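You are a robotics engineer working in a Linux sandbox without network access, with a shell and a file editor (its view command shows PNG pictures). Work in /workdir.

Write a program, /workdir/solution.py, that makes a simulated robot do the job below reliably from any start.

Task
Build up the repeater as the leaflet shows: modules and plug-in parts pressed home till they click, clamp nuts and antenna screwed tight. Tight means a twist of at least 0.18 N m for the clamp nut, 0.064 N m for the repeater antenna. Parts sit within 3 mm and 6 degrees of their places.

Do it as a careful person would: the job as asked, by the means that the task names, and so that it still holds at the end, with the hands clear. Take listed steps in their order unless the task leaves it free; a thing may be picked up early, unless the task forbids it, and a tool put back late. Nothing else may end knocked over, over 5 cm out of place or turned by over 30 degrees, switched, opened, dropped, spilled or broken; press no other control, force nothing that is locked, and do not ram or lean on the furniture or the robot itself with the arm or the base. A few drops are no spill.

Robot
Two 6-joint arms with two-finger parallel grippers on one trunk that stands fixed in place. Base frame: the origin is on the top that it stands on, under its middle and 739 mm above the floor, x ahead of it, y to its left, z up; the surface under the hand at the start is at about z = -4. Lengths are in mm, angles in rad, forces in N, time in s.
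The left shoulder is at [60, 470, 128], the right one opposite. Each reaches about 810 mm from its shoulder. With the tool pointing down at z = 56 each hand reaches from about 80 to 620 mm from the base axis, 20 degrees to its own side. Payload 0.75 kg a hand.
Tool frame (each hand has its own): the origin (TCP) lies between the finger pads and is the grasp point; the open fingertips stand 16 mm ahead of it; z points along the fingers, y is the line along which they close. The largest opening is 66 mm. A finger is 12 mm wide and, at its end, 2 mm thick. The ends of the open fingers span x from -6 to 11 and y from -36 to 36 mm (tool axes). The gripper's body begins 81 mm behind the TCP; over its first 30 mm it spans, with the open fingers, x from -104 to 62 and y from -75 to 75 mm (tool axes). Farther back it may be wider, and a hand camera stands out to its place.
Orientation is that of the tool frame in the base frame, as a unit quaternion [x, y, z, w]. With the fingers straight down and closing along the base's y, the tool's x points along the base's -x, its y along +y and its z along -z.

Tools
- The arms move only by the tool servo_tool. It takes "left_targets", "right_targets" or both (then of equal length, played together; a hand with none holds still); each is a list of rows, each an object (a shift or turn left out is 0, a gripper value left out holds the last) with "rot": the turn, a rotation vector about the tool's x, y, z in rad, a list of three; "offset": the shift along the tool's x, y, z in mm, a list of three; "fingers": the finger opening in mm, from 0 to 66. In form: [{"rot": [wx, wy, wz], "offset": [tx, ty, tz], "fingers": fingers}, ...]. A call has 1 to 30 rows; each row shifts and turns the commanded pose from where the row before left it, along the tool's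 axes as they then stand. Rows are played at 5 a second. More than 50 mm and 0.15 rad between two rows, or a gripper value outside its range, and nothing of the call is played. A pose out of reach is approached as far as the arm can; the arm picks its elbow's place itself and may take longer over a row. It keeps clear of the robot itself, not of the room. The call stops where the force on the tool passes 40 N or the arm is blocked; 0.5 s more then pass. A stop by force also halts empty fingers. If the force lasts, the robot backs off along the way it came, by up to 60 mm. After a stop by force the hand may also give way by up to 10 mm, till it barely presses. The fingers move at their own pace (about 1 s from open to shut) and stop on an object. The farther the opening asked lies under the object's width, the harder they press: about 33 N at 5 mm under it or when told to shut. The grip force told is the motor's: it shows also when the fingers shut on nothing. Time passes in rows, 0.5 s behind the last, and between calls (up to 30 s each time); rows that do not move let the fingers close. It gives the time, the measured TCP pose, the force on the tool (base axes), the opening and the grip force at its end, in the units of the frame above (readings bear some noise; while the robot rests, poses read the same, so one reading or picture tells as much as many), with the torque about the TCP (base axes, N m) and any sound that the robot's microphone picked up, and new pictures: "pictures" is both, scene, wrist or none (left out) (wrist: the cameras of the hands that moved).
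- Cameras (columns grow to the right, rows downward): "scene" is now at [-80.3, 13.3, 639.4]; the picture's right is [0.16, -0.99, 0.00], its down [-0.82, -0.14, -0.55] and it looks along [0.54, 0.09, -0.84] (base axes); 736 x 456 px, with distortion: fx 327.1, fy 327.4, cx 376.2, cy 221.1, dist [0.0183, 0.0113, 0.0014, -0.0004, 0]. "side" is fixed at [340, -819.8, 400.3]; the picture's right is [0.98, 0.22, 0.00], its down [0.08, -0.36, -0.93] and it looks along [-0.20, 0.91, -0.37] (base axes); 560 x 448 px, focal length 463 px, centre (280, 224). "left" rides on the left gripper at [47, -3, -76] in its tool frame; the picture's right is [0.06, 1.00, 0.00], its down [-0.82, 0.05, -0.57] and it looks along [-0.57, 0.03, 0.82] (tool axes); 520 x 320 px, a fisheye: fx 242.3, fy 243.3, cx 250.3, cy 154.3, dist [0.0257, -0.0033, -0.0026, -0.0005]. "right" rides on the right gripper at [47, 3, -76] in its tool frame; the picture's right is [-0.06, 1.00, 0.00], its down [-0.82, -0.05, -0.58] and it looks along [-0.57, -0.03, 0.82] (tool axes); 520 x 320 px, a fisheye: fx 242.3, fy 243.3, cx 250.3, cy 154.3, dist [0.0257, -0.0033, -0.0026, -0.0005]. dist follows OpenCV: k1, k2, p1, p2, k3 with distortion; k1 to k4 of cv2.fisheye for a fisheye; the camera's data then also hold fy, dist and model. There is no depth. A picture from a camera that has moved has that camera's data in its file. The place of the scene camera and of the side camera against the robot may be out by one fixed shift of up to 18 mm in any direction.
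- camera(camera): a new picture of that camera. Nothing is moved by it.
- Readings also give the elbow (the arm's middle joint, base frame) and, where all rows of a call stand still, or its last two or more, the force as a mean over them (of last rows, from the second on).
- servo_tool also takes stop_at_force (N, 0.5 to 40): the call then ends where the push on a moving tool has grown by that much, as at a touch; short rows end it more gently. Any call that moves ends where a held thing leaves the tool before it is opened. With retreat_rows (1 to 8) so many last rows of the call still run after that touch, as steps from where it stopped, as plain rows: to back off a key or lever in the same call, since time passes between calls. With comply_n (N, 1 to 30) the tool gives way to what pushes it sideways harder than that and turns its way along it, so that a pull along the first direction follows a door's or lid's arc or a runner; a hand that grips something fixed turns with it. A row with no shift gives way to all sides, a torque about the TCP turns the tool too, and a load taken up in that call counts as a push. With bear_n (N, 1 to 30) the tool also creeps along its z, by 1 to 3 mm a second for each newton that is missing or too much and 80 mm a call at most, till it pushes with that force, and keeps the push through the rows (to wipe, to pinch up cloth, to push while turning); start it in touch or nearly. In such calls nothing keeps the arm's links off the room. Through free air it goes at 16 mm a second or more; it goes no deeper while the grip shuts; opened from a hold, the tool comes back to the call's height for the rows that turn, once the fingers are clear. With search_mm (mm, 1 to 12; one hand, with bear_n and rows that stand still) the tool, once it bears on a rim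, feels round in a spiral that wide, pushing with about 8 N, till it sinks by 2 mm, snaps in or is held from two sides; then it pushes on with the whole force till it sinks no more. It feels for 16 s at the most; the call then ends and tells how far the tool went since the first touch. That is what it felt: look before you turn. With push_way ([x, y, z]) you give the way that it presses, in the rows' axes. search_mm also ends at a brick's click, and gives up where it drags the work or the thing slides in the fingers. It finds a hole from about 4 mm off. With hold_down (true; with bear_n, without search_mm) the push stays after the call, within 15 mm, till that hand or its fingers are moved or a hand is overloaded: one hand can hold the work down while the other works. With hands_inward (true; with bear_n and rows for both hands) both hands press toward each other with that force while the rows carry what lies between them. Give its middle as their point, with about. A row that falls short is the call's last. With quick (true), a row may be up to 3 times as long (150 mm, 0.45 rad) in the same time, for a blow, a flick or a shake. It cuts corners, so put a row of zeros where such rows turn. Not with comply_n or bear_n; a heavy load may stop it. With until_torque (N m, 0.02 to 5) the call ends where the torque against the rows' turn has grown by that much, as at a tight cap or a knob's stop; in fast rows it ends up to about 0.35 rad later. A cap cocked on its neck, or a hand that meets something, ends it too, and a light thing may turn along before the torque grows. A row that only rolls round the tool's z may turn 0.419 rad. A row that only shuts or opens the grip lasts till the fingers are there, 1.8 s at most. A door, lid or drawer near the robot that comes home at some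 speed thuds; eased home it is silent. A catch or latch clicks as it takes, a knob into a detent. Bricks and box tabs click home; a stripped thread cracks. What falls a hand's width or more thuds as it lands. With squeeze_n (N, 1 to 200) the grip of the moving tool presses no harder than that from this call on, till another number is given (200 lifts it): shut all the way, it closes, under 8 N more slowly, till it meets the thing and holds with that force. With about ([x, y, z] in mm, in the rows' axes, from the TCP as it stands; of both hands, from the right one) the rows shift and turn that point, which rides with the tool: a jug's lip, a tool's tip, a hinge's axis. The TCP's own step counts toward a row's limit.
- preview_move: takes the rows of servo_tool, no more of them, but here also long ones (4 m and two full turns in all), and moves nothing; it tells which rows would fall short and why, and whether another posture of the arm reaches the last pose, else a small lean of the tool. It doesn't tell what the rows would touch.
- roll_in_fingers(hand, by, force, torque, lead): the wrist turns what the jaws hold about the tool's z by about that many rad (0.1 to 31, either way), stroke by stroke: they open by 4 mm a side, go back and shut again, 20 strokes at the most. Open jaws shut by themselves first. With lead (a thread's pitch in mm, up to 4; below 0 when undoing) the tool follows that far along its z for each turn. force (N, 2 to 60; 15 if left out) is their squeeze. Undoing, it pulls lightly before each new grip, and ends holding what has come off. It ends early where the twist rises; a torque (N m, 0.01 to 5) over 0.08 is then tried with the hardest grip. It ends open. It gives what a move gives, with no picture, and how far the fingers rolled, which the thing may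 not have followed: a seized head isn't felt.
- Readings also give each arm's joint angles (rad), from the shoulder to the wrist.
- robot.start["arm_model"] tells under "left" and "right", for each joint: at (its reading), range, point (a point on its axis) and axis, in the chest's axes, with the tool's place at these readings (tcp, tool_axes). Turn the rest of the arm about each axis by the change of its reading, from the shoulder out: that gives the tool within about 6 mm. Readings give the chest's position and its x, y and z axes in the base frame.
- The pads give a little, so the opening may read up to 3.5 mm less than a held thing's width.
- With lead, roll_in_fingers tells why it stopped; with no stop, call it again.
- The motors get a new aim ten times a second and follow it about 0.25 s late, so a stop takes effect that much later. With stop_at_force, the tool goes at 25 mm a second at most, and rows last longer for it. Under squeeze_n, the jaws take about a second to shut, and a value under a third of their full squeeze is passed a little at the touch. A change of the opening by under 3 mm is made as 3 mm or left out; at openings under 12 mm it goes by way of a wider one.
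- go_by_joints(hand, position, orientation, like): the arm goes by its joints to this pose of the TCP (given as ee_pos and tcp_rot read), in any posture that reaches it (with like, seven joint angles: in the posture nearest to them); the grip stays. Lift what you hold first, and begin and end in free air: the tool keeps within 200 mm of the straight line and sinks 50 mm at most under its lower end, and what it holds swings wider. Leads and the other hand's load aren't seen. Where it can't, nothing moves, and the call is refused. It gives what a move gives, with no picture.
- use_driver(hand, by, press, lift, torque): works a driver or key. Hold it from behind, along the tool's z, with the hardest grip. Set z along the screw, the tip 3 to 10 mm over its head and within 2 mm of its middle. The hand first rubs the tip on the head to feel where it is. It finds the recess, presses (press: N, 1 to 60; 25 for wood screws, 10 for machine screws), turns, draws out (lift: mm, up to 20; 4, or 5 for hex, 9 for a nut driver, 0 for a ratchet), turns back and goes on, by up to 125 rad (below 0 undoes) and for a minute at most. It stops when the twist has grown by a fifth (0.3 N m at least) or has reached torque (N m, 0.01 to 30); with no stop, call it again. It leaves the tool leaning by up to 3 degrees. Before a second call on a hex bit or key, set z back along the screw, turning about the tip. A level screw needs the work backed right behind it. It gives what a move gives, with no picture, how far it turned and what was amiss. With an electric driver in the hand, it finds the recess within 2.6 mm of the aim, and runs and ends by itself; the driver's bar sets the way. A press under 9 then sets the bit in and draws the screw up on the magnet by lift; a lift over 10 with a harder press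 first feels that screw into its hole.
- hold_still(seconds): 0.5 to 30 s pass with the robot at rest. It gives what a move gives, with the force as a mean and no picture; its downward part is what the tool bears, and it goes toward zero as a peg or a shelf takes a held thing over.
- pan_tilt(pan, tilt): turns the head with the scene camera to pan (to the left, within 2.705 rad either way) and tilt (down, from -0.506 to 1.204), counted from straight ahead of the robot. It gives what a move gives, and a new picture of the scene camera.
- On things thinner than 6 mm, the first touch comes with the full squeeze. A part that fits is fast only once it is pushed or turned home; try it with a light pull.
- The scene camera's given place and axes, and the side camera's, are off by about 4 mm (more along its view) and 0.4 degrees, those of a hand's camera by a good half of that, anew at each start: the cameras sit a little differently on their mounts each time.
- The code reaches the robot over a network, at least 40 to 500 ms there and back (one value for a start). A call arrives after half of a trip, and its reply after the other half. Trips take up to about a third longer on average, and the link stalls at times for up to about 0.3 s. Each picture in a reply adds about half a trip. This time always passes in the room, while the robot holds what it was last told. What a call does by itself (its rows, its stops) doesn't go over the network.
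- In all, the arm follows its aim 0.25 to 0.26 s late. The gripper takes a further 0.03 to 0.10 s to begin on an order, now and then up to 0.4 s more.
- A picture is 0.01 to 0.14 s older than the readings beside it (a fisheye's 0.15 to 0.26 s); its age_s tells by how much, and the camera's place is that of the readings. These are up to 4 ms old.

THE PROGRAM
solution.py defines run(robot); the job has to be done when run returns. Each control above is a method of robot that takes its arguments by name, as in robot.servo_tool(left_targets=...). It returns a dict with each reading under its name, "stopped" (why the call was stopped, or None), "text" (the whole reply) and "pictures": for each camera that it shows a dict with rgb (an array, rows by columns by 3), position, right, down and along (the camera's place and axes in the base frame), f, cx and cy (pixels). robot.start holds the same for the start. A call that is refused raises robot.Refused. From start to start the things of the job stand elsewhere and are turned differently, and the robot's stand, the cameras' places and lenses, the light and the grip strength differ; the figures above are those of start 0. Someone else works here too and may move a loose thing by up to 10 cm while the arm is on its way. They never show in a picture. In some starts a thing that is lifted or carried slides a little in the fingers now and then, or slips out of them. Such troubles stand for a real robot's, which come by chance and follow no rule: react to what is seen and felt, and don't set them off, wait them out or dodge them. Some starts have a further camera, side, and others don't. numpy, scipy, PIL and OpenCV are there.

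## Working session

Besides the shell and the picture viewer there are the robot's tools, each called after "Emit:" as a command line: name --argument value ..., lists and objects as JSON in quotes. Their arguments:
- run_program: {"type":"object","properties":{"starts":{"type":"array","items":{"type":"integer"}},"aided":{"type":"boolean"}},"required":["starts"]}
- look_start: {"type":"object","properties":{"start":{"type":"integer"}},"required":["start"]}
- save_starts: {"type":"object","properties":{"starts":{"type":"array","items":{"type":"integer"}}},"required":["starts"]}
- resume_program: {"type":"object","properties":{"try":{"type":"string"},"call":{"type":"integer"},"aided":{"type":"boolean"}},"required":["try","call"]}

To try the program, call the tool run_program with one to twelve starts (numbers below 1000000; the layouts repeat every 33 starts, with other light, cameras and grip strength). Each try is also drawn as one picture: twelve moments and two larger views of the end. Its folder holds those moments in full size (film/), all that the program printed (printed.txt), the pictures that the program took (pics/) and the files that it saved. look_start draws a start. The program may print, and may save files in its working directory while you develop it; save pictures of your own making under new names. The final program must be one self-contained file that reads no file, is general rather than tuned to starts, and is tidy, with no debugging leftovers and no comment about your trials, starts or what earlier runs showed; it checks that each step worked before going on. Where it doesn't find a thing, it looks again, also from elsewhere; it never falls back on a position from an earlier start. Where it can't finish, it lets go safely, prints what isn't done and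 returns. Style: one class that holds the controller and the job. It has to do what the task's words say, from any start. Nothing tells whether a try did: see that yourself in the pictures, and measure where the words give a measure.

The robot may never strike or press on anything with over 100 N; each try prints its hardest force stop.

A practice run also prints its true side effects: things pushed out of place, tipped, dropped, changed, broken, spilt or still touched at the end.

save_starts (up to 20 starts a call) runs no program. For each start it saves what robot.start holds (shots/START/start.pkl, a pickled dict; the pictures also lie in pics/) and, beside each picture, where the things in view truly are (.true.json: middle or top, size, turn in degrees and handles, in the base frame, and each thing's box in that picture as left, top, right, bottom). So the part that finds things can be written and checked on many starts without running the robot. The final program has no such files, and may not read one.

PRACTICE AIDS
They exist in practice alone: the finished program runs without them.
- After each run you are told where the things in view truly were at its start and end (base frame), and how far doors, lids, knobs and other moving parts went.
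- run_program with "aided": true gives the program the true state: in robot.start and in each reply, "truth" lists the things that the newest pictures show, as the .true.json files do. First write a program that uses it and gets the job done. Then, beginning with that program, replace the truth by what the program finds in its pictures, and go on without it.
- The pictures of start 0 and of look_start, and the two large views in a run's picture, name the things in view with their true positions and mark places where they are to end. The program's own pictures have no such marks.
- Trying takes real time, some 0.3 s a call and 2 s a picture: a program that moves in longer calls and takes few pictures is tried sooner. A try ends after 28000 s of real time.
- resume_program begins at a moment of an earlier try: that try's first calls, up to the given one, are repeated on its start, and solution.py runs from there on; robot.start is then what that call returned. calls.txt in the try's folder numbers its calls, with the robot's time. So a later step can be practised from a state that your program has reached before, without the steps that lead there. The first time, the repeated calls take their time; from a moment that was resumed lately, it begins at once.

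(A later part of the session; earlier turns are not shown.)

```bash
cd /workdir; cat src/p7_plan.py; cat src/p5_kit.py
```

```text
    # ------------------------------------------------------------ planning

    def grasp_costs(self, part, poses, usable, gape):
        """By pose, hand and grasp: how awkward it is to hold the part there; infinite where it can't be."""
        grasps, bodies = part.grasps, self.bodies(part)
        costs = np.full((len(poses), len(HANDS), len(usable)), np.inf)
        pairs = np.argwhere(usable & (poses[:, 2, :3] @ grasps.poses[:, :3, 2].T < -0.3))
        for batch in np.array_split(pairs, len(pairs) // 1500 + 1):
            for side, hand in enumerate(HANDS):
                tools = poses[batch[:, 0]] @ grasps.poses[batch[:, 1]]
                joints = joints_for(hand, np.array([tools, tools @ shift(z=-STANDOFF), shift(z=part.lift) @ tools]))
                slack = np.where(abs(joints - joints[0]).max((0, 2)) < 0.7, joint_room(joints).min(0), -1)
                some = np.flatnonzero(slack > 0)
                _, fore, tool = arm_frames(hand, joints[:2, some])
                room = clearance(np.concatenate([balls_at(tool, HAND_BALLS), balls_at(fore, FOREARM_BALLS)], 2), bodies).min(0)
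                some, room = some[room > 3], room[room > 3]
                widths, gaps = grasps.widths[batch[some, 1]], np.zeros(len(some))
                for width in np.unique(widths):
                    opening, alike = min(width + gape, OPEN), some[widths == width]
                    balls = np.vstack([finger_balls(opening)]
                                      + [finger_balls(opening)[::3] - (0, 0, back, 0) for back in (20, STANDOFF)])
                    gaps[widths == width] = np.minimum(clearance(balls_at(tools[alike], balls), bodies, 4.0),
                                                       self.own_room(hand, joints[:, alike], opening).min(0))
                cost = (0.06 * np.maximum(15 - room, 0) + 0.25 * (4 - gaps) + 4 * np.maximum(0.25 - slack[some], 0)
                        + (1 + tools[some, 2, 2]) + 12 * stretch(joints[:, some]).max(0))
                costs[batch[some, 0], side, batch[some, 1]] = np.where(gaps > 0.3, cost, np.inf)
        return costs

    def free_spots(self, part):
        """Points on the table, well apart, with room for the part and the fingers."""
        x, y = np.meshgrid(np.arange(-360, 481, 20), np.arange(-260, 141, 20))
        feet = place(self.bench(), np.c_[x.ravel(), y.ravel(), 0 * x.ravel()])
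        balls = np.c_[feet + 5 * EZ, np.full(len(feet), min(norm(part.size[[0, 2]]) / 2, 45))]
        room = clearance(balls[:, None], self.bodies(part)[1:], 70.0)
        reach = np.array([abs(norm(feet - shoulder) - 440) for shoulder in SHOULDERS.values()])
        merit = np.where(room > 18, room - 0.2 * reach.min(0) - 0.05 * reach.max(0), -np.inf)
        spots = []
        while len(spots) < 14 and np.isfinite(merit.max()):
            spots.append(feet[merit.argmax()])
            merit[norm(feet - spots[-1]) < 75] = -np.inf
        return spots

    def stops_for(self, part, rests):
        """Poses in which the part can be set down on the table in one of these ways."""
        stops = np.array([shift(*spot) @ turn("z", yaw * DEG) @ rest
                          for spot in self.free_spots(part) for yaw in range(0, 360, 30) for rest in rests]).reshape(-1, 4, 4)
        return stops[clearance(balls_at(stops, part.balls), self.bodies(part)[1:]) > 15]

    def plan(self, part, aside=False):
        """The first move of the easiest way to the part's seat: a hand, a grasp and where to set it down, if at all.

        With aside the way has to lead over the table. None if there is no way.
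        """
        grasps = part.grasps
        starts, seats = part.pose @ part.twins, self.chassis() @ part.seat @ part.twins
        first = self.grasp_costs(part, starts, np.ones(len(grasps.costs), bool), PICK_GAPE)
        if not np.isfinite(first).any():
            return None
        last = self.grasp_costs(part, shift(z=part.proud) @ seats, grasps.final, SEAT_GAPE)
        take, seat = first.min(0) + grasps.costs, last.min(0) + grasps.views
        onward, stops = seat, None
        for breadth in (30, 150):
            if (take + onward).min() < (5 + 2 * REGRASP if breadth > 30 else 5 * (not aside)):
                break
            usable = np.zeros(len(grasps.costs), bool)
            for costs in (*take, *(seat + grasps.costs)):
                ranked = np.argsort(costs)[:np.isfinite(costs).sum()]
                usable[ranked[:breadth // 2]] = usable[ranked[::len(ranked) // breadth + 1]] = True
            usable[grasps.costs == 0] |= breadth > 30
            stops = self.stops_for(part, part.rests + [way for way in part.stands if abs(way[2, 0] * part.pose[2, 0]) > 0.9])
            middle = self.grasp_costs(part, stops, usable, PICK_GAPE)
            for _ in range(3):
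                via = middle + (middle + grasps.costs + onward).min((1, 2), keepdims=True) + REGRASP
                onward = np.minimum(seat, via.min(0, initial=np.inf))
        total = take + (via.min(0, initial=np.inf) if aside else onward)
        if not np.isfinite(total.min()):
            return None
        side, grasp = np.unravel_index(total.argmin(), total.shape)
        part.pose = starts[first[:, side, grasp].argmin()]
        direct = onward[side, grasp] == seat[side, grasp] and not aside
        return Record(hand=HANDS[side], index=grasp, grasp=grasps.poses[grasp], width=grasps.widths[grasp], cost=total.min(),
                      twin=part.twins[last[:, side, grasp].argmin() * direct],
                      stop=None if direct else stops[via[:, side, grasp].argmin()])

    def plan_touch(self, part, pose, point, way=0 * EX, width=0.0):
        """A hand and a tool pose that put the fingertips, a width apart, on a point of the part's top, and can go on by a way."""
        yaw, lean = (a.ravel() * DEG for a in np.meshgrid(range(0, 360, 15), range(-60, 61, 6)))
        edge = np.clip(lean / 0.3, -1, 1) * (4.85 if way.any() else 0)
        poses = shift(*point) @ shift(z=(4.85 - abs(edge)) * abs(np.sin(lean))) @ turn("z", heading(pose[:2, 0]) + yaw)
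        poses = poses @ turn("y", np.pi + lean) @ shift(edge) @ shift(*-FINGER_TIP)
        others, costs = self.bodies(part), []
        for hand in HANDS:
            joints = joints_for(hand, np.array([poses, shift(*way) @ poses, shift(z=30) @ poses, shift(*way + 30 * EZ) @ poses]))
            slack = np.where(abs(joints - joints[0]).max((0, 2)) < 1, joint_room(joints).min(0), -1)
            room = np.minimum(self.room_at(hand, joints[0], width, others + [(part.model, shift(z=-3) @ pose)]),
                              self.room_at(hand, joints[1], width, others))
            cost = (3 * abs(lean) + 6 * np.maximum(0.3 - slack, 0) + np.maximum(2.5 - room, 0) + 0.6 * (hand != self.busy)
                    + 0.1 * abs(joints[0] - self.joints(hand)).sum(1) + 12 * stretch(joints[:2]).max(0))
            costs.append(np.where((slack > 0) & (room > 0), cost, np.inf))
        side, best = np.unravel_index(np.argmin(costs), (len(HANDS), len(poses)))
        return Record(hand=HANDS[side], pose=poses[best], way=way, width=width) if np.isfinite(costs[side][best]) else None

    def plan_drag(self, part):
        """A touch that drags the part along a free, straight way to where more grasps reach it."""
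        yaws, lengths = np.arange(0, 360, 20) * DEG + heading(self.bench()[:2, 0]), np.arange(0, 121, 5)
        ways = lengths[:, None, None] * turn("z", yaws)[:, :3, 0]
        poses = shift(*np.moveaxis(ways, -1, 0)) @ part.pose
        room = clearance(balls_at(shift(z=4) @ poses, part.balls), self.bodies(part), 1.0)
        ends = (np.minimum.accumulate(room) > room[0] - 1.5) & (lengths[:, None] % 30 == 0) & (lengths[:, None] > 0)
        ends[ends] = [not unsound(part, pose, self.hiders(part)) for pose in poses[ends]]
        costs = self.grasp_costs(part, (poses[ends][:, None] @ part.twins).reshape(-1, 4, 4), part.grasps.costs < 0.4, PICK_GAPE)
        counts = np.isfinite(costs).sum((1, 2)).reshape(-1, len(part.twins)).sum(1)
        spare = clearance(balls_at(poses[ends], part.balls), self.bodies(part)[1:], 40.0)
        body, longest = part.model.boxes[0], part.pose[:3, part.size.argmax()] * part.size.max()
        points = place(part.pose, part.middle if part.kind == "antenna" else body.mean(0)) + np.outer((0, -0.2, 0.2), longest)
        width = 5.0 * (min((body[1] - body[0])[abs(part.pose[2, :3]) < 0.8]) > 17)
        for way in ways[ends][np.argsort(norm(ways[ends]) / 300 - spare / 100 - counts / counts.max(initial=1))][:8]:
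            for point in on_top(points - 2 * unit(way), [(part.model, part.pose)]):
                touch = self.plan_touch(part, part.pose, point, way, width) if np.isfinite(point[2]) else None
                if touch:
                    return touch
        raise RuntimeError("the fingers can't get at it")


def pinches(frame, width, points, angles, depths, final=True, cost=0.0):
    """Grasps that close along a frame's y, come from its z turned by an angle, and reach a depth past a point.

    Each row holds the tool's pose in the part's frame, the width, a cost and whether the part can be
    seated from it. Earlier points and depths are preferred.
    """
    rows = []
    for (i, point), angle, (k, depth), flip in itertools.product(enumerate(points), angles, enumerate(depths), (0, np.pi)):
        pose = shift(*point) @ frame @ turn("y", np.pi + angle * DEG) @ turn("z", flip) @ shift(*(depth * EZ - FINGER_TIP))
        rows.append(np.r_[pose.ravel(), width, cost + 0.35 * i + 0.3 * k, final])
    return np.array(rows)


def fits_hand(shape, rows):
    """Which grasps keep the hand off the part, and the fingertips too when it stands off."""
    poses, body = rows[:, :16].reshape(-1, 4, 4), [(shape, np.eye(4))]
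    return ((clearance(balls_at(poses, HAND_BALLS), body) > 8)
            & (clearance(balls_at(poses, finger_balls(rows[0, 16] + 4)), body) > 1)
            & (clearance(balls_at(poses @ shift(z=-STANDOFF), finger_balls(0)), body) > 6))


STANDOFF = 48.0
ACROSS_X, ACROSS_Y, ACROSS_Z = turn("z", np.pi / 2), np.eye(4), turn("x", np.pi / 2)
UPRIGHT, UPSIDE_DOWN = np.eye(4), turn("x", np.pi)
ON_BACK, ON_FRONT = turn("x", -np.pi / 2), turn("x", np.pi / 2)
ON_LEFT, ON_RIGHT = turn("y", -np.pi / 2), turn("y", np.pi / 2)


# By kind: how proud of its seat a part stands till it is made fast, how far it may tilt there,
# and from which side, in its own frame, a camera best sees how it lies.
KINDS = {"module": (11, 0.06, (1, 1.3, 1)), "bar": (2, 0.05, (0.3, 0.5, 1)), "nut": (6, 0.15, (0.4, 0.4, 1)),
         "link": (2, 0.2, (0.5, 1, 0.5)), "fuse": (4.5, 0.4, (0.5, 1, 0.5)), "crystal": (2, 0.25, (0.5, 1, 0.5)),
         "knob": (2, 0.2, (0.5, 0.5, 1)), "key": (4, 0.15, (0.5, 1, 0.7)), "antenna": (3.5, 0.12, (1, 1, 1))}
FLAT_PLUGS = ("link", "fuse", "crystal", "key")
PLUGS = (*FLAT_PLUGS, "knob")


def part_of(name, kind, paint, shape, seat, depth, grasps, rests, turns, spots=()):
    """A part of the kit: its seat in the chassis's frame, how deep it goes in, and in how many turns it looks alike."""
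    low, high = np.min(shape.boxes, (0, 1)), np.max(shape.boxes, (0, 1))
    corners = np.array(list(itertools.product(*zip(low, high))))
    skin = np.array(list(itertools.product(*(np.linspace(a, b, int((b - a) / 16) + 2) for a, b in zip(low, high)))))
    middle, grasps = (low + high) / 2, np.vstack([rows[fits_hand(shape, rows)] for rows in grasps])
    slant = np.arccos(unit(place(grasps[:, :16].reshape(-1, 4, 4), HAND_CAMERA))[:, 2]) / DEG
    views = 0.04 * np.maximum(abs(slant - 34) - 16, 0) + 5 * (slant > 55)
    proud, tilt, side = KINDS[kind]
    return Record(
        proud=proud, tilt=tilt, sides=np.array(list(itertools.product((-1, 1), repeat=3))) * side,
        lift=75.0 if kind == "module" else 40.0,
        name=name, kind=kind, paint=paint, model=shape, seat=shift(*seat), depth=depth, spots=np.reshape(spots, (-1, 7)),
        middle=middle, size=high - low, top=high[2], balls=np.c_[skin, np.zeros(len(skin))],
        rests=[shift(z=-place(rest, corners - middle)[:, 2].min()) @ rest @ shift(*-middle) for rest in rests],
        twins=turn("z", np.arange(turns) * 2 * np.pi / turns),
        grasps=Record(poses=grasps[:, :16].reshape(-1, 4, 4), widths=grasps[:, 16], costs=grasps[:, 17],
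                      final=grasps[:, 18] > 0, views=views),
        tints=[paint], stands=[], holder=None, pose=None, trace=None, sure=False, seated=False, ruled_out=[], misses=0)


def module(name, paint, slot):
    body = block(32, 119.3, 2.5, 59.9, paint, 0.9)
    body.edges = body.edges[body.edges[:, 8] > -0.5]
    at_foot = body.edges[:, 11] < -0.5
    body.edges[at_foot, 9:12] = -body.edges[at_foot, 6:9]
    body.boxes = solid((-16, -60, 0), (16, 60, 60)).boxes
    pieces = [body, oblong(at(0, 32.7, 60), 24.8, 6.3, "dark"), oblong(at(0, -60, 46.1), 29.8, 9.3, "light", up=EZ)]
    pieces += [disc(at(x, -60, z), 4, "light", EZ) for x in (-11, 11) for z in (34.1, 55)]
    pieces += [oblong(at(16 * side, 0, 30), 70.2, 30.3, "light", side * EY, EZ) for side in (-1, 1)]
    pieces += [disc(at(x, LINK_Y, 60), 5.3, "dark") for x in (-9, 9) if abs(BAYS[paint] + x) < 80]
    pieces += [oblong(at(0, FRONT_Y, 60), *slot, "dark"),
               rod(4.3, (60, 70), "light", y=REAR_Y) if paint == "green" else oblong(at(0, REAR_Y, 60), *slot, "dark")]
    spots = [(x, 60 * side, z, 0, side, 0, side) for x in (-8, -4, 0, 4, 8) for z in (44, 48) for side in (-1, 1)]
    spots += [(x, y, 30 + 30 * side, 0, 0, side, side) for x in (-8, 8) for y in (-38, -25, 0, 25, 42) for side in (-1, 1)]
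    grasps = [pinches(ACROSS_X, 32, [(0, 0, 42), (0, -18, 42), (0, 18, 42)], range(-180, 180, 10), [3]),
              pinches(ACROSS_Z, 60, [(0, -4, 30), (0, -30, 30), (0, 34, 30)], range(0, 360, 10), [3, -4], final=False)]
    return part_of(name, "module", paint, model(*pieces), (BAYS[paint], -0.3, BAY_FLOOR), 25.3, grasps,
                   [ON_LEFT, ON_RIGHT, UPRIGHT, UPSIDE_DOWN, ON_BACK, ON_FRONT], 1, spots)


def plug(name, kind, paint, shape, x, y, body, depth):
    """A flat plug-in part; its frame lies under the middle of its body."""
    width, thickness, height = body
    span = height if kind == "link" else height + depth
    grasps = [pinches(ACROSS_X, width, [(0, 0, height - d) for d in (11, 8.5, 6)], np.arange(-135, 136, 7.5), [4, 2, 0]),
              pinches(ACROSS_Y, thickness, [(0, 0, height - 12)], range(-30, 31, 15), [0], cost=0.3),
              pinches(ACROSS_Y, thickness, [(0, 0, height - 12)], (-90, -60, -45, 45, 60, 90), [0], cost=1.5),
              pinches(ACROSS_Z, span, [(0, 0, height - span / 2)], range(0, 360, 15), [3, 1], final=False, cost=1.5)]
    part = part_of(name, kind, paint, shape, (x, y, MODULE_TOP), depth, grasps, [ON_BACK, ON_LEFT, UPSIDE_DOWN], 2)
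    part.rests, part.stands = part.rests[:1], part.rests[1:] + [UPRIGHT]
    return part


def on_faces(thickness, z, width, height, paint):
    """Print or trim on both faces of a flat part."""
    return [oblong(at(0, side * thickness / 2, z), width, height, paint, -side * EX, EZ) for side in (-1, 1)]


def link(name, paint, x):
    shape = model(weighted(block(43.8, 11.7, 0, 19.8, paint, 2.3), 0.5 if paint == "dark" else 1),
                  *(weighted(rod(4.2, (-9.7, 0), "gold", x), 1.5) for x in (-17, 17)),
                  *on_faces(12.1, 11, 20, 6.4, "dark" if paint == "light" else "light"))
    return plug(name, "link", paint, shape, x, LINK_Y, (44, 12, 20), 10)


def fuse(name, y):
    shape = model(block(25.8, 9, 0, 19.9, "beige", 1), block(20.3, 3.7, -8, 1.5, "light", 1.5))
    return plug(name, "fuse", "beige", shape, BAYS["red"], y, (26, 9, 20), 8)


def crystal(name, paint, bay, y):
    shape = model(block(19.5, 10.3, -0.5, 23.4, paint, 2.5), *on_faces(11.4, 1, 20.7, 2.9, "light"),
                  block(12, 5.7, -8.4, 1, "gold", 1.5), solid((-10, -5.5, 0), (10, 5.5, 2)))
    return plug(name, "crystal", paint, shape, BAYS[bay], y, (20, 11, 24), 8)


def plan_key():
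    shape = model(block(18, 9.2, 0, 34.2, "red", 2.5), block(12, 5.7, -8.4, 1, "gold", 1.5))
    part = plug("plan key", "key", "red", shape, BAYS["green"], FRONT_Y, (18, 9, 34), 8)
    part.holder = TRAY_AT + (90, -80, 0)
    return part


def knob():
    grasps = [pinches(ACROSS_X, 20, [(0, 0, 9)], np.arange(-180, 180, 7.5), [4, 1])]
    body = rod(19.1, (0, 17), "dark")
    body.edges[abs(body.edges[:, 8]) > 0.5, 14] = PAINT_NAMES.index("glossy")
    return part_of("squelch knob", "knob", "dark", model(body), (BAYS["green"], REAR_Y, MODULE_TOP), 10, grasps,
                   [UPRIGHT, UPSIDE_DOWN, ON_BACK], 24)


def nut(name, x):
    shape = model(disc(at(0, 0, 14), 24.9, "any"), disc(at(0, 0, 14), 6, "dark"), disc(at(0, 0, 4), 24.9, "any", -EY),
                  disc(at(0, 0, 0), 13, "any", -EY), disc(at(0, 0, 0), 6, "dark", -EY),
                  solid((-12.5, -12.5, 4), (12.5, 12.5, 14)), solid((-6, -6, 0), (6, 6, 4)),
                  mirrors=[band(24.9, (4, 14)), band(13, (0, 3.7))])
    angles = np.arange(-180, 180, 7.5)
    grasps = [pinches(ACROSS_X, 25, [(0, 0, 9)], angles, [3.5, 2]),
              pinches(ACROSS_X, 25, [(0, 0, 9)], angles[abs(np.sin(angles * DEG)) > 0.55], [0], cost=0.6)]
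    part = part_of(name, "nut", "light", shape, (x, POST_Y, MODULE_TOP + 10), STUD_TOP - MODULE_TOP - 10, grasps,
                   [UPRIGHT, UPSIDE_DOWN, ON_BACK, ON_FRONT, turn("x", 0.75), turn("x", -0.75)], 24)
    part.rests, part.stands = part.rests[:3], part.rests[3:]
    # Bare metal is light only where it mirrors a lamp.
    part.tints.append("warm")
    return part


def antenna():
    body = rod((15.8, 15, 12.5, 11.7), (0, 24, 38, 84), "dark")
    body.edges = body.edges[body.edges[:, 8] < 0.5]
    shape = model(body, disc(at(0, 0, 84), 11.5, "any"))
    grasps = [pinches(ACROSS_X, 12, [(0, 0, 60), (0, 0, 45)], range(-75, 76, 15), [3])]
    part = part_of("antenna", "antenna", "dark", shape, SOCKET, 9, grasps, [ON_BACK], 24)
    part.stands = [shift(z=-12), *shift(z=-12) @ turn("z", np.arange(0, 360, 60) * DEG) @ turn("x", 0.11)]
    part.holder = TRAY_AT + (90, 80, 0)
    return part


def clamp_bar():
    shape = model(oblong(at(0, 0, 10), 255.5, 15.4, "light"), solid((-128, -8, 0), (128, 8, 10)),
                  *(disc(at(x, 0, 10), 6.6, "dark") for x in (-POST_X, POST_X)))
    grasps = [pinches(ACROSS_Y, 16, [(0, 0, 5), (-15, 0, 5), (15, 0, 5)], range(-30, 31, 10), [2.5, 1])]
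    return part_of("clamp bar", "bar", "light", shape, (0, POST_Y, MODULE_TOP), STUD_TOP - MODULE_TOP, grasps, [UPRIGHT], 2)


LINK_Y, FRONT_Y, REAR_Y = -48, -16, 14


def kit():
    """The parts in the leaflet's order."""
    return [module("power module", "red", (21.4, 4.5)), module("receiver module", "blue", (12.7, 6.1)),
            module("control module", "green", (12.7, 6.1)), module("transmitter module", "yellow", (12.7, 6.1)),
            clamp_bar(), nut("left clamp nut", -POST_X), nut("right clamp nut", POST_X),
            link("orange link", "orange", -52), link("white link", "light", 0), link("black link", "dark", 52),
            fuse("rear fuse", REAR_Y), fuse("front fuse", FRONT_Y),
            crystal("teal crystal", "teal", "blue", REAR_Y), crystal("purple crystal", "purple", "blue", FRONT_Y),
            crystal("brown crystal", "brown", "yellow", REAR_Y), crystal("pink crystal", "pink", "yellow", FRONT_Y),
            knob(), plan_key(), antenna()]
```

```bash
cd /workdir; cat src/p6_class.py; cat dev/spy.py; cat dev/x1.py
```

```text
# ---------------------------------------------------------------- the job

# What the pictures calibrate: the joints' zeros, the cameras' mounts and the places of bench, chassis and tray.
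ZEROS = {"left": slice(0, 6), "right": slice(6, 12)}
MOUNTS = {"left": slice(12, 18), "right": slice(18, 24)}
BENCH_PLACE, CHASSIS_PLACE, TRAY_PLACE = slice(24, 28), slice(28, 31), slice(31, 34)
FIRST_DOUBT = np.r_[[0.012, 0.012, 0.012, 0.035, 0.035, 0.035] * 2, [2, 2, 2, 0.004, 0.004, 0.004] * 2,
                    12, 12, 6, 0.04, 7, 7, 0.03, 0.1, 0.1, 0.001]
DRIFT = np.r_[[0.0003] * 12, [0.03, 0.03, 0.03, 0.0001, 0.0001, 0.0001] * 2,
              0.02, 0.02, 0.02, 0, 0.15, 0.15, 0.001, 0.1, 0.1, 0.0005]
SHOVE = np.array([12, 12, 0.06])
OPEN, PICK_GAPE, SEAT_GAPE = 66.0, 12.0, 3.0
REGRASP, ATTEMPTS, UNCLEAR = 4.0, 8, 0.4
LEVER = np.array([1, 1, 1, 150, 150, 150])
# How far below the rim of its seat a part is aimed as it lands, and with what push.
LANDINGS = {**dict.fromkeys(PLUGS, (6, 7)), "module": (6, 1), "bar": (6, 1), "nut": (2, 1), "antenna": (7, 2)}
TORQUES, PITCH, STROKE = {"nut": 0.18, "antenna": 0.064}, 1.0, 5.3
# Points of the bench that each hand looks at in a survey, and its bearing in degrees.
OUTLOOKS = {"right": [(330, -150, 0), (150, 30, 180), (300, 160, 120), (390, 240, 40), (420, 10, 90)],
            "left": [(60, -150, 0), (20, 80, 180), (-60, 0, -90), (-150, -140, -90), (-280, 80, -60), (-450, 0, 0)]}


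class RepeaterJob:
    """Drives the robot and builds the repeater."""

    def __init__(self, robot):
        self.robot, self.reading = robot, robot.start
        self.state, self.doubt = np.zeros(len(FIRST_DOUBT)), np.diag(FIRST_DOUBT ** 2)
        self.aims = dict.fromkeys(HANDS)
        self.senses = {hand: np.zeros(6) for hand in HANDS}
        self.push, self.clicked, self.jolted = 0.0, False, set()
        self.goals, self.mounts, self.dice = {}, {}, np.random.default_rng(0)
        self.parts, self.pads = kit(), []
        self.held = self.grip = self.busy = None
        self.grips, self.shares = [], []

    # ------------------------------------------------------------ where things are

    def read_pose(self, hand):
        return pose_of(self.reading[f"{hand}_ee_pos"], Rotation.from_quat(self.reading[f"{hand}_tcp_rot"]).as_matrix())

    def joints(self, hand):
        return joints_for(hand, self.read_pose(hand)) + self.state[ZEROS[hand]]

    def tool(self, hand):
        return tool_at(hand, self.joints(hand))

    def opening(self, hand):
        return self.reading[f"{hand}_grip_width"]

    def bench(self, state=None):
        x, y, z, yaw = (self.state if state is None else state)[BENCH_PLACE]
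        return shift(x, y, z) @ turn("z", yaw)

    def chassis(self, state=None):
        x, y, yaw = (self.state if state is None else state)[CHASSIS_PLACE]
        return self.bench(state) @ shift(x, y) @ turn("z", yaw)

    def tray(self, state=None):
        x, y, yaw = (self.state if state is None else state)[TRAY_PLACE]
        return self.bench(state) @ shift(*TRAY_AT + (x, y, 0)) @ turn("z", yaw) @ shift(*-TRAY_AT)

    def bodies(self, without=None):
        """Everything that stands in the way, as (model, pose) pairs."""
        # An arm's base is as far ahead of its given place as the tool is of its reading.
        leads = [(tool_at(hand, PARKED + self.state[ZEROS[hand]]) - tool_at(hand, PARKED))[0, 3] for hand in HANDS]
        bench, bases = self.bench(), [(shape, shift(lead) @ pose) for (shape, pose), lead in zip(ARM_BASES, np.repeat(leads, 2))]
        fixed = [(TABLE, bench), (TRAY, self.tray()), (ROOM, bench), (OTHER_KIT, bench), (CHASSIS, self.chassis()),
                 (LEAFLET, bench @ LEAFLET_AT), (STAND, np.eye(4)), *bases, *self.pads]
        return fixed + [(part.model, part.pose) for part in self.parts
                        if part.pose is not None and part is not without and part is not self.held]

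    def hiders(self, without=None):
        """What may hide things from a camera, as (model, pose) pairs."""
        return [(CHASSIS, self.chassis()), (TRAY, self.tray()), (TABLE, shift(z=-3) @ self.bench()),
                *((shape, shift(z=-3) @ pose) for shape, pose in self.pads)] + [
            (part.model, part.pose) for part in self.parts if part.pose is not None and part is not without]

    def own_room(self, hand, joints, width):
        """How much nearer to the arm's base the robot, which goes by its readings, would let the hand come."""
        tools = tool_at(hand, joints - self.state[ZEROS[hand]])
        return clearance(balls_at(tools, np.r_[HAND_BALLS, finger_balls(width)]), ARM_BASES, 40.0) - 10

    def room_at(self, hand, joints, width, bodies):
        """How much room the arm has at each of these joint angles; less than none where it would pick another posture."""
        _, fore, tool = arm_frames(hand, joints)
        balls = [balls_at(tool, np.r_[HAND_BALLS, finger_balls(width)]), balls_at(fore, FOREARM_BALLS)]
        if self.held:
            balls.append(balls_at(tool @ self.grip, self.held.balls))
        room = np.minimum(clearance(np.concatenate(balls, -2), bodies), self.own_room(hand, joints, width))
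        return np.where(abs(joints_for(hand, tool) - joints).max(-1) < 0.01, room, -99)

    # ------------------------------------------------------------ moving

    def play(self, hand, path, fingers=None, push=0.0, **options):
        """Moves along true joint angles, one row each, and ends pushing down with about this force."""
        if self.aims[hand] is None:
            self.take_aim(hand)
        rows = []
        for goal, self.push in zip(path, np.linspace(self.push, push, len(path) + 1)[1:]):
            self.senses[hand] = np.clip(self.senses[hand] + (goal - self.goals[hand]) / 0.0007, -1, 1)
            self.goals[hand] = goal
            for pose in between(self.aims[hand], self.aim_for(hand, goal), 49, 0.148):
                step = step_of(inverse(self.aims[hand]) @ pose)
                if norm(step[:3]) < 0.6 and norm(step[3:]) < 0.006:
                    rows.append({})
                else:
                    rows.append({"offset": step[:3].tolist(), "rot": step[3:].tolist()})
                    self.aims[hand] = pose
        if fingers is not None:
            rows[0]["fingers"] = float(fingers)
        chunks = np.array_split(rows, (len(rows) + 29) // 30)
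        for chunk in chunks:
            extra = options if chunk is chunks[-1] else {**options, "pictures": "none"}
            self.command("servo_tool", **{f"{hand}_targets": list(chunk)}, **extra)
            if self.reading["stopped"]:
                raise RuntimeError(self.reading["stopped"])
            if "out of reach" in self.reading["text"]:
                self.jolted.add(hand)
                if norm(self.lag(hand) * LEVER) > 10 + push:
                    self.take_aim(hand)
                    raise RuntimeError("out of reach")

    def command(self, control, **arguments):
        """Calls a control and keeps its reply. After a stop the commanded poses are the measured ones."""
        self.reading = getattr(self.robot, control)(**arguments)
        self.clicked |= any("heard" in line and ("snap" in line or "click" in line)
                            for line in self.reading["text"].splitlines())
        if self.reading["stopped"]:
            self.push, self.jolted = 0.0, set(HANDS)
            for hand in HANDS:
                self.aims[hand], self.goals[hand] = self.read_pose(hand), self.joints(hand)

    def aim_for(self, hand, goal):
        """The pose to command so that the joints, with their sag and friction, come to the goal."""
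        sag = sag_of(hand, goal, self.push)
        trail = (FRICTION + FRICTION_SHARE * abs(sag)) * self.senses[hand]
        return tool_at(hand, goal - self.state[ZEROS[hand]] - sag + trail)

    def take_aim(self, hand):
        """Sets the commanded pose, from which rows count, to a known one."""
        self.goals[hand], self.senses[hand] = self.joints(hand), np.zeros(6)
        aim = self.aims[hand] = self.aim_for(hand, self.goals[hand])
        self.jolted.discard(hand)
        self.command("go_by_joints", hand=hand, position=aim[:3, 3].tolist(), like=list(self.reading[f"{hand}_joint angles"]),
                     orientation=Rotation.from_matrix(aim[:3, :3]).as_quat().tolist())

    def lag(self, hand):
        """The step from the tool's goal to where it is."""
        return difference(self.tool(hand), tool_at(hand, self.goals[hand]))

    def trim(self, hand):
        """Learns from where a move through free air ended."""
        lag = self.lag(hand)
        self.aims[hand] = nudged(self.aims[hand], lag * np.clip(norm(lag * LEVER) / 7, 0.3, 0.9))
        if norm(lag * LEVER) > 9:
            self.jolted.add(hand)

    def settle(self, hand):
        """Brings the tool nearer to its goal, from a little above it, if it has come to rest off it."""
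        goal = tool_at(hand, self.goals[hand])
        for _ in range(2):
            if 2.5 < norm(self.lag(hand)[:3]) < 10:
                above = shift(z=7 + max(self.lag(hand)[2], 0)) @ goal
                self.glide(hand, shift(z=8) @ above, 5)
                self.glide(hand, above, 2, 2)
                self.trim(hand)
                self.glide(hand, goal, 1.5, 2)
        if norm(self.lag(hand)[:3]) > 5:
            raise RuntimeError("the fingers are blocked")

    def route(self, hand, goal, widths):
        """The shortest path of joint angles to the goal that is free at each of these openings of the fingers."""
        if joint_room(goal) < -0.1:
            raise RuntimeError("out of reach")
        tools, bodies = tool_at(hand, np.array([self.joints(hand), goal])), self.bodies()
        ends = joints_for(hand, tools)
        rooms = {width: self.room_at(hand, ends, width, bodies) for width in np.rint(widths)}

        def free(start, end):
            dense = np.linspace(start, end, 2 * len(joint_path(start, end)) + 1)
            away = norm(tool_at(hand, dense)[:, None, :3, 3] - tools[:, :3, 3])
            return all((self.room_at(hand, dense, width, bodies) >= np.minimum((room - 1.5 + 0.15 * away).min(1), 15)).all()
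                       for width, room in rooms.items())

        scatter = self.dice.random((3, 150, 6))
        near = ends[0] + scatter[0] * (goal - ends[0]) + scatter[1] - 0.5 + scatter[2, :, :1] * (0, -0.7, 0, 0, 0, 0)
        near = np.vstack([joints_for(hand, shift(z=z) @ tools) for z in (40, 90, 160)] + [PARKED, near])
        near = np.clip(near, JOINTS_LOW, JOINTS_HIGH)
        stops = np.r_[ends, near[self.room_at(hand, near, max(widths), bodies) > 8]]
        lengths, tested = rows_for(stops[:, None] - stops) + 3, set()
        for _ in range(400):
            before, way = csgraph.dijkstra(lengths, indices=1, return_predecessors=True)[1], [0]
            if before[0] < 0:
                break
            while way[-1] != 1:
                way.append(before[way[-1]])
            legs = list(zip(way, way[1:]))
            blocked = [(a, b) for a, b in legs if (a, b) not in tested and not free(stops[a], stops[b])]
            if not blocked:
                return np.vstack([[*joint_path(stops[a], stops[b]), stops[b]] for a, b in legs])
            tested.update(legs)
            for a, b in blocked:
                lengths[a, b] = lengths[b, a] = 0
        raise RuntimeError("no free way for the arm")

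    def travel(self, hand, goal, **options):
        """Takes a hand to these joint angles, after the other one has made room."""
        if self.busy != hand:
            self.park()
        self.busy = hand
        if hand in self.jolted:
            self.take_aim(hand)
        widths = self.opening(hand), options.get("fingers", self.opening(hand))
        path = np.r_[self.route(hand, goal, widths), [goal]]
        # The fingers wait till they have room to move.
        wait = np.argmax(self.room_at(hand, path, widths[1], self.bodies()) > 2) * ("fingers" in options)
        if wait:
            self.play(hand, path[:wait])
        self.play(hand, path[wait:], **options)
        self.trim(hand)

    def glide(self, hand, pose, stride=12, rests=0, **options):
        """Moves the tool straight to a pose, by the stride in each row."""
        path = joints_for(hand, between(tool_at(hand, self.goals[hand]), pose, stride))
        if joint_room(path).min() < -0.1:
            raise RuntimeError("out of reach")
        self.play(hand, [*path] + [path[-1]] * rests, **options)

    def relax(self, hand, push=0.0, goal=None, **options):
        """Lets the arm rest without strain where it is, or at joint angles nearby."""
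        self.goals[hand], self.senses[hand] = self.joints(hand) if goal is None else goal, np.zeros(6)
        self.play(hand, [self.goals[hand]] * 2, push=push, **options)

    def fingers(self, hand, width, **options):
        self.command("servo_tool", **{f"{hand}_targets": [{"fingers": float(width)}, {}]}, **options)

    # ------------------------------------------------------------ seeing

    def camera_of(self, view, state, jitter=np.zeros(6)):
        """The true pose of a view's camera by a calibration."""
        if view.hand is None:
            return nudged(view.given, jitter)
        tool = tool_at(view.hand, view.joints + state[ZEROS[view.hand]] + jitter)
        return tool @ nudged(self.mounts[view.hand], state[MOUNTS[view.hand]])

    def last_view(self, camera):
        """The view of the last reply, with the robot's own parts marked as not clear."""
        view = make_view(self.reading["pictures"][camera])
        view.hand, view.given = camera if camera in HANDS else None, view.pose
        if view.hand:
            view.joints = joints_for(camera, self.read_pose(camera))
            view.pose = self.camera_of(view, self.state)
            if self.held:
                self.held.pose = self.tool(camera) @ self.grip
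            corners = place(inverse(view.pose) @ self.tool(camera), finger_corners(self.opening(camera), FINGER[:, 0]))
            cover(view, np.concatenate([corners[:, 1:], corners[:, :-1]], 2).reshape(-1, 8, 3), 3)
        return view

    def register(self, view, tries=3):
        """Finds the view's true pose by the chassis and the tray, and learns from it."""
        size = len(self.state)
        self.doubt = self.doubt + np.diag(DRIFT ** 2)
        jitter = (0.0008 + 0.08 * stretch(view.joints), 0.0008) if view.hand else (7, 0.007)
        root = np.diag(np.r_[np.zeros(size), np.repeat(jitter, 3)])
        root[:size, :size] = np.linalg.cholesky(self.doubt)
        hiders = self.hiders()
        modules = [(part, self.hiders(part)) for part in self.parts if part.seated and part.kind == "module"]

        def sights_at(x):
            state = self.state + x[:size]
            camera, chassis = self.camera_of(view, state, x[size:]), self.chassis(state)
            return [sight_of(view, CHASSIS, chassis, camera, hiders[1:]),
                    sight_of(view, TRAY, self.tray(state), camera, hiders[:1] + hiders[2:]),
                    *(sight_of(view, part.model, chassis @ part.seat, camera, others) for part, others in modules)]

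        result = fit(sights_at, root, tries)
        for own, sights in ((CHASSIS_PLACE, np.arange(len(modules) + 2) != 1), (TRAY_PLACE, [1])):
            if view.hand and result.found[sights].sum() < 0.5 * result.sought[sights].sum() - 5:
                shoved = fit(sights_at, np.c_[root, np.eye(len(root))[:, own] * SHOVE], tries)
                result = shoved if shoved.share > result.share + 0.1 else result
        good = result.share > 0.55 and result.found.sum() > 40
        if good:
            tray, self.state, self.doubt = self.tray(), self.state + result.x[:size], result.cov[:size, :size]
            view.pose = self.camera_of(view, self.state, result.x[size:])
            for part in self.parts:
                if part.seated:
                    part.pose = self.chassis() @ part.seat
                elif is_over(part, TRAY, tray):
                    part.pose = self.tray() @ inverse(tray) @ part.pose
        return good

    def find_mounts(self):
        """Finds where each hand's camera sits by the fingers in its first picture."""
        for hand in HANDS:
            view = make_view(self.reading["pictures"][hand])
            self.mounts[hand] = inverse(self.read_pose(hand)) @ view.pose
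            fingers, own = fingers_model(self.opening(hand)), MOUNTS[hand]
            result, mount = max(((fit(lambda x: [sight_of(view, fingers, np.eye(4), nudged(mount, x))], FIRST_DOUBT[own], 4), mount)
                                 for mount in self.mounts[hand] @ shift(z=np.arange(-9, 13, 3))),
                                key=lambda pair: pair[0].share - 0.004 * pair[0].strain ** 2)
            if result.share > 0.6:
                self.mounts[hand], self.state[own], self.doubt[own, own] = mount, result.x, result.cov

    def find_bench(self, view):
        """Finds the dark chassis beside the light tray."""
        x, y = np.meshgrid(np.arange(-160, 441, 4), np.arange(-120, 121, 4))
        pattern = np.float32((abs(x - TRAY_AT[0]) < 120) & (abs(y - TRAY_AT[1]) < 105)) - 0.4 * ((abs(x) < 135) & (abs(y) < 75))
        xs, ys, guesses = np.arange(-700, 900, 4), np.arange(0, 760, 4), []
        for yaw in np.arange(-120, -59, 3) * DEG:
            frame = shift(z=20) @ turn("z", yaw)
            scores = cv2.matchTemplate(plan_of(view, frame, xs, ys)[0].mean(2), np.float32(pattern), cv2.TM_CCOEFF_NORMED)
            guesses += [(scores[j, i], *place(frame, at(xs[i] + 160, ys[j] + 120, -25)), yaw)
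                        for j, i in np.argwhere(scores == ndimage.maximum_filter(scores, 15))]
        for _, *self.state[BENCH_PLACE] in sorted(guesses, reverse=True)[:25]:
            if self.register(view, 6):
                return True
        self.state[BENCH_PLACE] = 0
        return False

    def park(self):
        """Takes the arms out of the way."""
        for hand in HANDS:
            if hand not in self.goals:
                start = self.joints(hand)
                raised = start - (0, 0.2, 0, 0, 0, 0)
                self.play(hand, np.r_[joint_path(start, raised), joint_path(raised, PARKED)], fingers=OPEN)
        if self.busy:
            self.travel(self.busy, PARKED, fingers=OPEN)
            self.busy = None

    def look_at(self, hands, point, distance, side=EZ, bearing=None, without=None):
        """Takes a picture of a point, from as near to the given side as an arm can; None if none can."""
        yaw, pitch, roll, farther = (a.ravel() for a in np.meshgrid(
            np.arange(0, 360, 20) * DEG, np.arange(-72, 49, 12) * DEG, (-0.4, 0, 0.4), (0, 40, 90)))
        gaze, reach = at(-np.sin(20 * DEG), 0, np.cos(20 * DEG)), distance + farther
        poses = shift(*point) @ turn("z", yaw) @ turn("y", np.pi - pitch) @ turn("x", roll)
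        sides = -poses[:, :3, :3] @ gaze
        poses = poses @ shift(*-(HAND_CAMERA + np.outer(reach, gaze)).T)
        rays = point + sides[:, None] * np.linspace(15, reach, 20).T[..., None]
        sight = clearance(np.concatenate([rays, 0 * rays[..., :1]], -1), self.bodies(without), 10.0)
        cost = (8 * norm(sides - unit(side)) + abs(roll) + 0.04 * farther - 0.4 * sight
                + (0 if bearing is None else abs(wrap(yaw - bearing))))
        options, bodies = [], self.bodies()
        for hand in hands:
            joints = joints_for(hand, poses)
            costs = (cost + 0.3 * abs(joints - self.joints(hand)).sum(1) + 12 * stretch(joints)
                     + 0.01 * norm(point - SHOULDERS[hand]))
            order = [k for k in np.argsort(costs) if sight[k] > 2 and joint_room(joints[k]) > 0]
            for batch in np.array_split(order, len(order) // 60 + 1) if order else ():
                good = batch[self.room_at(hand, joints[batch], OPEN, bodies) > 18]
                if len(good):
                    options.append((costs[good[0]], hand, joints[good[0]]))
                    break
        if not options:
            return None
        _, hand, joints = min(options)
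        self.travel(hand, joints, fingers=OPEN, pictures="wrist")
        view = self.last_view(hand)
        self.register(view)
        return view
# ---- dev instrumentation
exec(open('/workdir/dev/tools.py').read())
SPY=Record(job=None,n=0,f=None,ctx='')
def say(*a): SPY.job.robot.say(*[np.round(x,1) if isinstance(x,np.ndarray) and x.size>2 else x for x in a])
def keep(tag,**k):
    if SPY.f is None:SPY.f=open('spy.pkl','wb');os.makedirs('ov',exist_ok=True)
    j=SPY.job;pickle.dump((tag,j.robot.n,dict(k,parts=[(p.pose,p.seated) for p in j.parts],state=j.state)),SPY.f);SPY.f.flush()
def overlay(tag,sights):
    os.makedirs('ov',exist_ok=True);cv2.imwrite(f'ov/{SPY.job.robot.n:04d}_{tag.replace(" ","_")}.jpg',draw(sights,2,text=f'{os.getcwd().split("start")[-1]}#{SPY.job.robot.n} {tag}'),[1,80])
def B(p,T=None): return place(inverse(SPY.job.bench()),place(p.pose if T is None else T,p.middle)).round()
def _wrap():
    global refit,recognise,fit,find_grip
    r0,c0,f0,h0=refit,recognise,fit,find_grip
    D=lambda part,a,b:step_of(inverse(a@shift(*part.middle))@b@shift(*part.middle))*U
    def fit(*a,**k):
        r=f0(*a,**k);SPY.fit=r;return r
    def refit(views,part,pose,spread,hiders=(),tries=2):
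        r=r0(views,part,pose,spread,hiders,tries);who=sys._getframe(1).f_code.co_name;view=views[-1]
        if who not in('<genexpr>','<listcomp>','best_of','recognise','find_grip','check_neighbours','find_seat'):
            say(f' {who} {r.share:.2f}/{r.sought.sum():.0f}',D(part,pose,r.pose) if who=='pick' else step_of(inverse(SPY.job.chassis()@part.seat)@r.pose)*U)
            overlay(who,[sight_of(view,part.model,r.pose,hiders=hiders)]);keep(who,view=slim(view),name=part.name,pose=pose,out=r.pose,spread=spread)
        elif who=='find_seat' and r.share<.7:say(f' host {r.share:.2f}/{r.sought.sum():.0f}',D(part,pose,r.pose))
        elif who=='check_neighbours' and r.share<.55 and r.sought[0]>20:say(f' neighbour {part.name} {r.share:.2f}/{r.sought.sum():.0f}')
        return r
    def find_grip(view,part,tool,grips,expected):
        r,sl=h0(view,part,tool,grips,expected);grip=grips[-1];d=D(part,tool@grip,r.pose);say(f' {"SLID" if sl else "grip"} {r.share:.2f}/{r.sought.sum():.0f}',d)
        overlay('grip',[sight_of(view,part.model,r.pose)]);keep('grip',view=slim(view),name=part.name,tool=tool,grip=grip,expected=expected,out=r.pose);return r,sl
    def recognise(views,part,feet,reach,hiders=(),guesses=()):
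        r=c0(views,part,feet,reach,hiders,guesses);view=views[-1]
        if sys._getframe(1).f_code.co_name=='inspect':
            say(f' inspect {part.name} {view.hand} {r.belief:.2f}',r.sure,B(part,r.pose),r.pose[2,:3],r.shares.round(2).tolist());overlay('rec',[sight_of(view,part.model,r.pose,hiders=hiders)])
            keep('rec',view=slim(view),looks=len(views),name=part.name,feet=feet,reach=reach,out=r.pose,guesses=guesses)
        else:SPY.tried.setdefault(part.name,[]).append(r)
        return r
    J=RepeaterJob;g0=J.register
    def register(s,view,*a,**k):
        p=view.pose;ok=g0(s,view,*a,**k);r=SPY.fit
        say(' register',ok if r.sought.sum()>70 else 'True-few',r.shares.round(2).tolist(),r.sought.round().tolist(),difference(view.pose,p)*U,s.state[28:]*([1,1,57.3]*2));return ok
    J.register=register
    s0=J.search
    def search(s,parts,views):
        SPY.tried={};keep('search',views=[slim(v) for v in views],name=[p.name for p in parts],a=[p.ruled_out for p in parts]);old=[p.pose for p in parts];s0(s,parts,views)
        for p,o in zip(parts,old):
            if len(parts)==1 or o is None or p.pose is None or norm(B(p)-B(p,o))>15:say(' found' if len(parts)>1 else 'SEARCH',p.name,None if p.pose is None else B(p),' '.join(f'{r.belief:.2f}'[1:]+'*'*(r.pose is p.pose) for r in SPY.tried.get(p.name,[])))
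    J.search=search
    p0=J.plan
    def plan(s,part,*a,**k):
        snapshot(s);m=p0(s,part,*a,**k)
        if m is None:return say('NOPLAN',part.name)
        tl=lambda T:np.degrees(np.arccos(-T[2,2]))*np.sign(T[2,0]+1e-6);end=s.chassis()@part.seat@m.twin if m.stop is None else m.stop
        say(f'PLAN {part.name} {m.hand} w{m.width:.0f} c{m.cost:.1f} g{part.grasps.costs[m.index]:.1f} {tl(part.pose@m.grasp):.0f}>{tl(end@m.grasp):.0f}','seat' if m.stop is None else B(part,m.stop));return m
    J.plan=plan
    def tell(name):
        f=getattr(J,name)
        def g(s,*a,**k):
            say('CALL',name);r=f(s,*a,**k)
            if name=='plan_drag':say(' way',r.hand,r.way,r.pose[2,:3])
            return r
        setattr(J,name,g)
    for name in('plan_drag','lay_down','survey'):tell(name)
    f1=J.fingers
    def fingers(s,hand,w,**k):
        T=s.tool(hand);f1(s,hand,w,**k)
        if sys._getframe(1).f_code.co_name!='stroke':say(f' fingers {w:.0f} ->',s.opening(hand),'off',difference(T,tool_at(hand,s.goals[hand]))[:3],'moved',difference(s.tool(hand),T)[:3],s.reading[hand+'_grasp_force'])
    J.fingers=fingers
    m0=J.landing
    def landing(s,part,hand,rim):
        m=m0(s,part,hand,rim);L=sys._getframe(1).f_locals
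        say('miss',step_of(inverse(m.seat)@s.tool(hand)@s.grip)*U,F(s,hand),'IN' if m.entered else 'out','aim',L['aim'].round(1),'lag',(s.lag(hand)[:3]@m.seat[:3,:3]));return m
    J.landing=landing
    l0=J.glide
    def glide(s,hand,pose,*a,**k):
        l0(s,hand,pose,*a,**k);f=sys._getframe(1)
        if f.f_code.co_name=='push_home':say(' push' if s.held else ' press',hand,k['push'],difference(s.tool(hand),f.f_locals['pose'])[:3],F(s,hand))
        if f.f_code.co_name=='drag':say(' drag',s.lag(hand)[:3],F(s,hand))
    J.glide=glide
    t0=J.settle
    def settle(s,hand):
        if norm(s.lag(hand)[:3])>2.5:say(' settle',s.lag(hand)[:3],F(s,hand))
        t0(s,hand)
    J.settle=settle
    i0=J.attempt
    def attempt(s,what,step,*a):
        snapshot(s);say('BEGIN',what);r=i0(s,what,step,*a);say('DONE' if r else 'GAVE UP',what)
        return r
    J.attempt=attempt
    k0=J.stroke
    def stroke(s,part,hand,pose,angle,*a,**k):
        r=k0(s,part,hand,pose,angle,*a,**k);say(f' stroke {angle} {k.get("until_torque",0):.2f}',r,SPY.roll[-2]);return r
    J.stroke=stroke;k1=J.roll;SPY.roll=[]
    def roll(s,hand,angle,**k):
        q=s.joints(hand)[5];g=tool_at(hand,s.goals[hand]);k1(s,hand,angle,**k);SPY.roll.append(f'{s.joints(hand)[5]-q:.2f} {difference(s.tool(hand),g)[:3].round(1)} {F(s,hand)} {s.reading[hand+"_wrist_torque"][2]} {s.opening(hand)} {s.reading[hand+"_grasp_force"]}')
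    J.roll=roll
_wrap()
def F(j,h): return np.array(j.reading.get(h+'_mean force') or j.reading[h+'_contact_force'])
def snapshot(j):
    d={k:v for k,v in vars(j).items() if k not in('robot','reading','parts','held','views')};d['parts']=[{k:v for k,v in vars(p).items() if k in('pose','seated','trace')} for p in j.parts]
    d['held']=[p is j.held for p in j.parts];os.makedirs('snap',exist_ok=True);pickle.dump(d,open(f'snap/{j.robot.n}.pkl','wb'))
def print(*a,**k):
    import builtins
    if 'file' in k:return builtins.print(*a,**k)
    t=' '.join(map(str,a));e=sys.exc_info()[1]
    if e is not None:
        t=t.split(', attempt')[0]+' '+str(e).split('): ')[-1][:42]
        if not isinstance(e,RuntimeError):say('CRASH',traceback.format_exc());t='CRASH '+t
    say('MISHAP' if e else 'PRINT',t);builtins.print(f'#{SPY.job.robot.n}',t)
def run(robot):
    robot=Rec(robot);j=SPY.job=RepeaterJob(robot)
    if not RESUME:return j.build()
    restore(j,RESUME)
    for p in j.parts:
        if not p.seated and (not j.attempt(p.name,j.install,p) or p.name==UNTIL):break
    j.attempt('withdrawing',j.withdraw)
RESUME=UNTIL=None
RESUME=None
```

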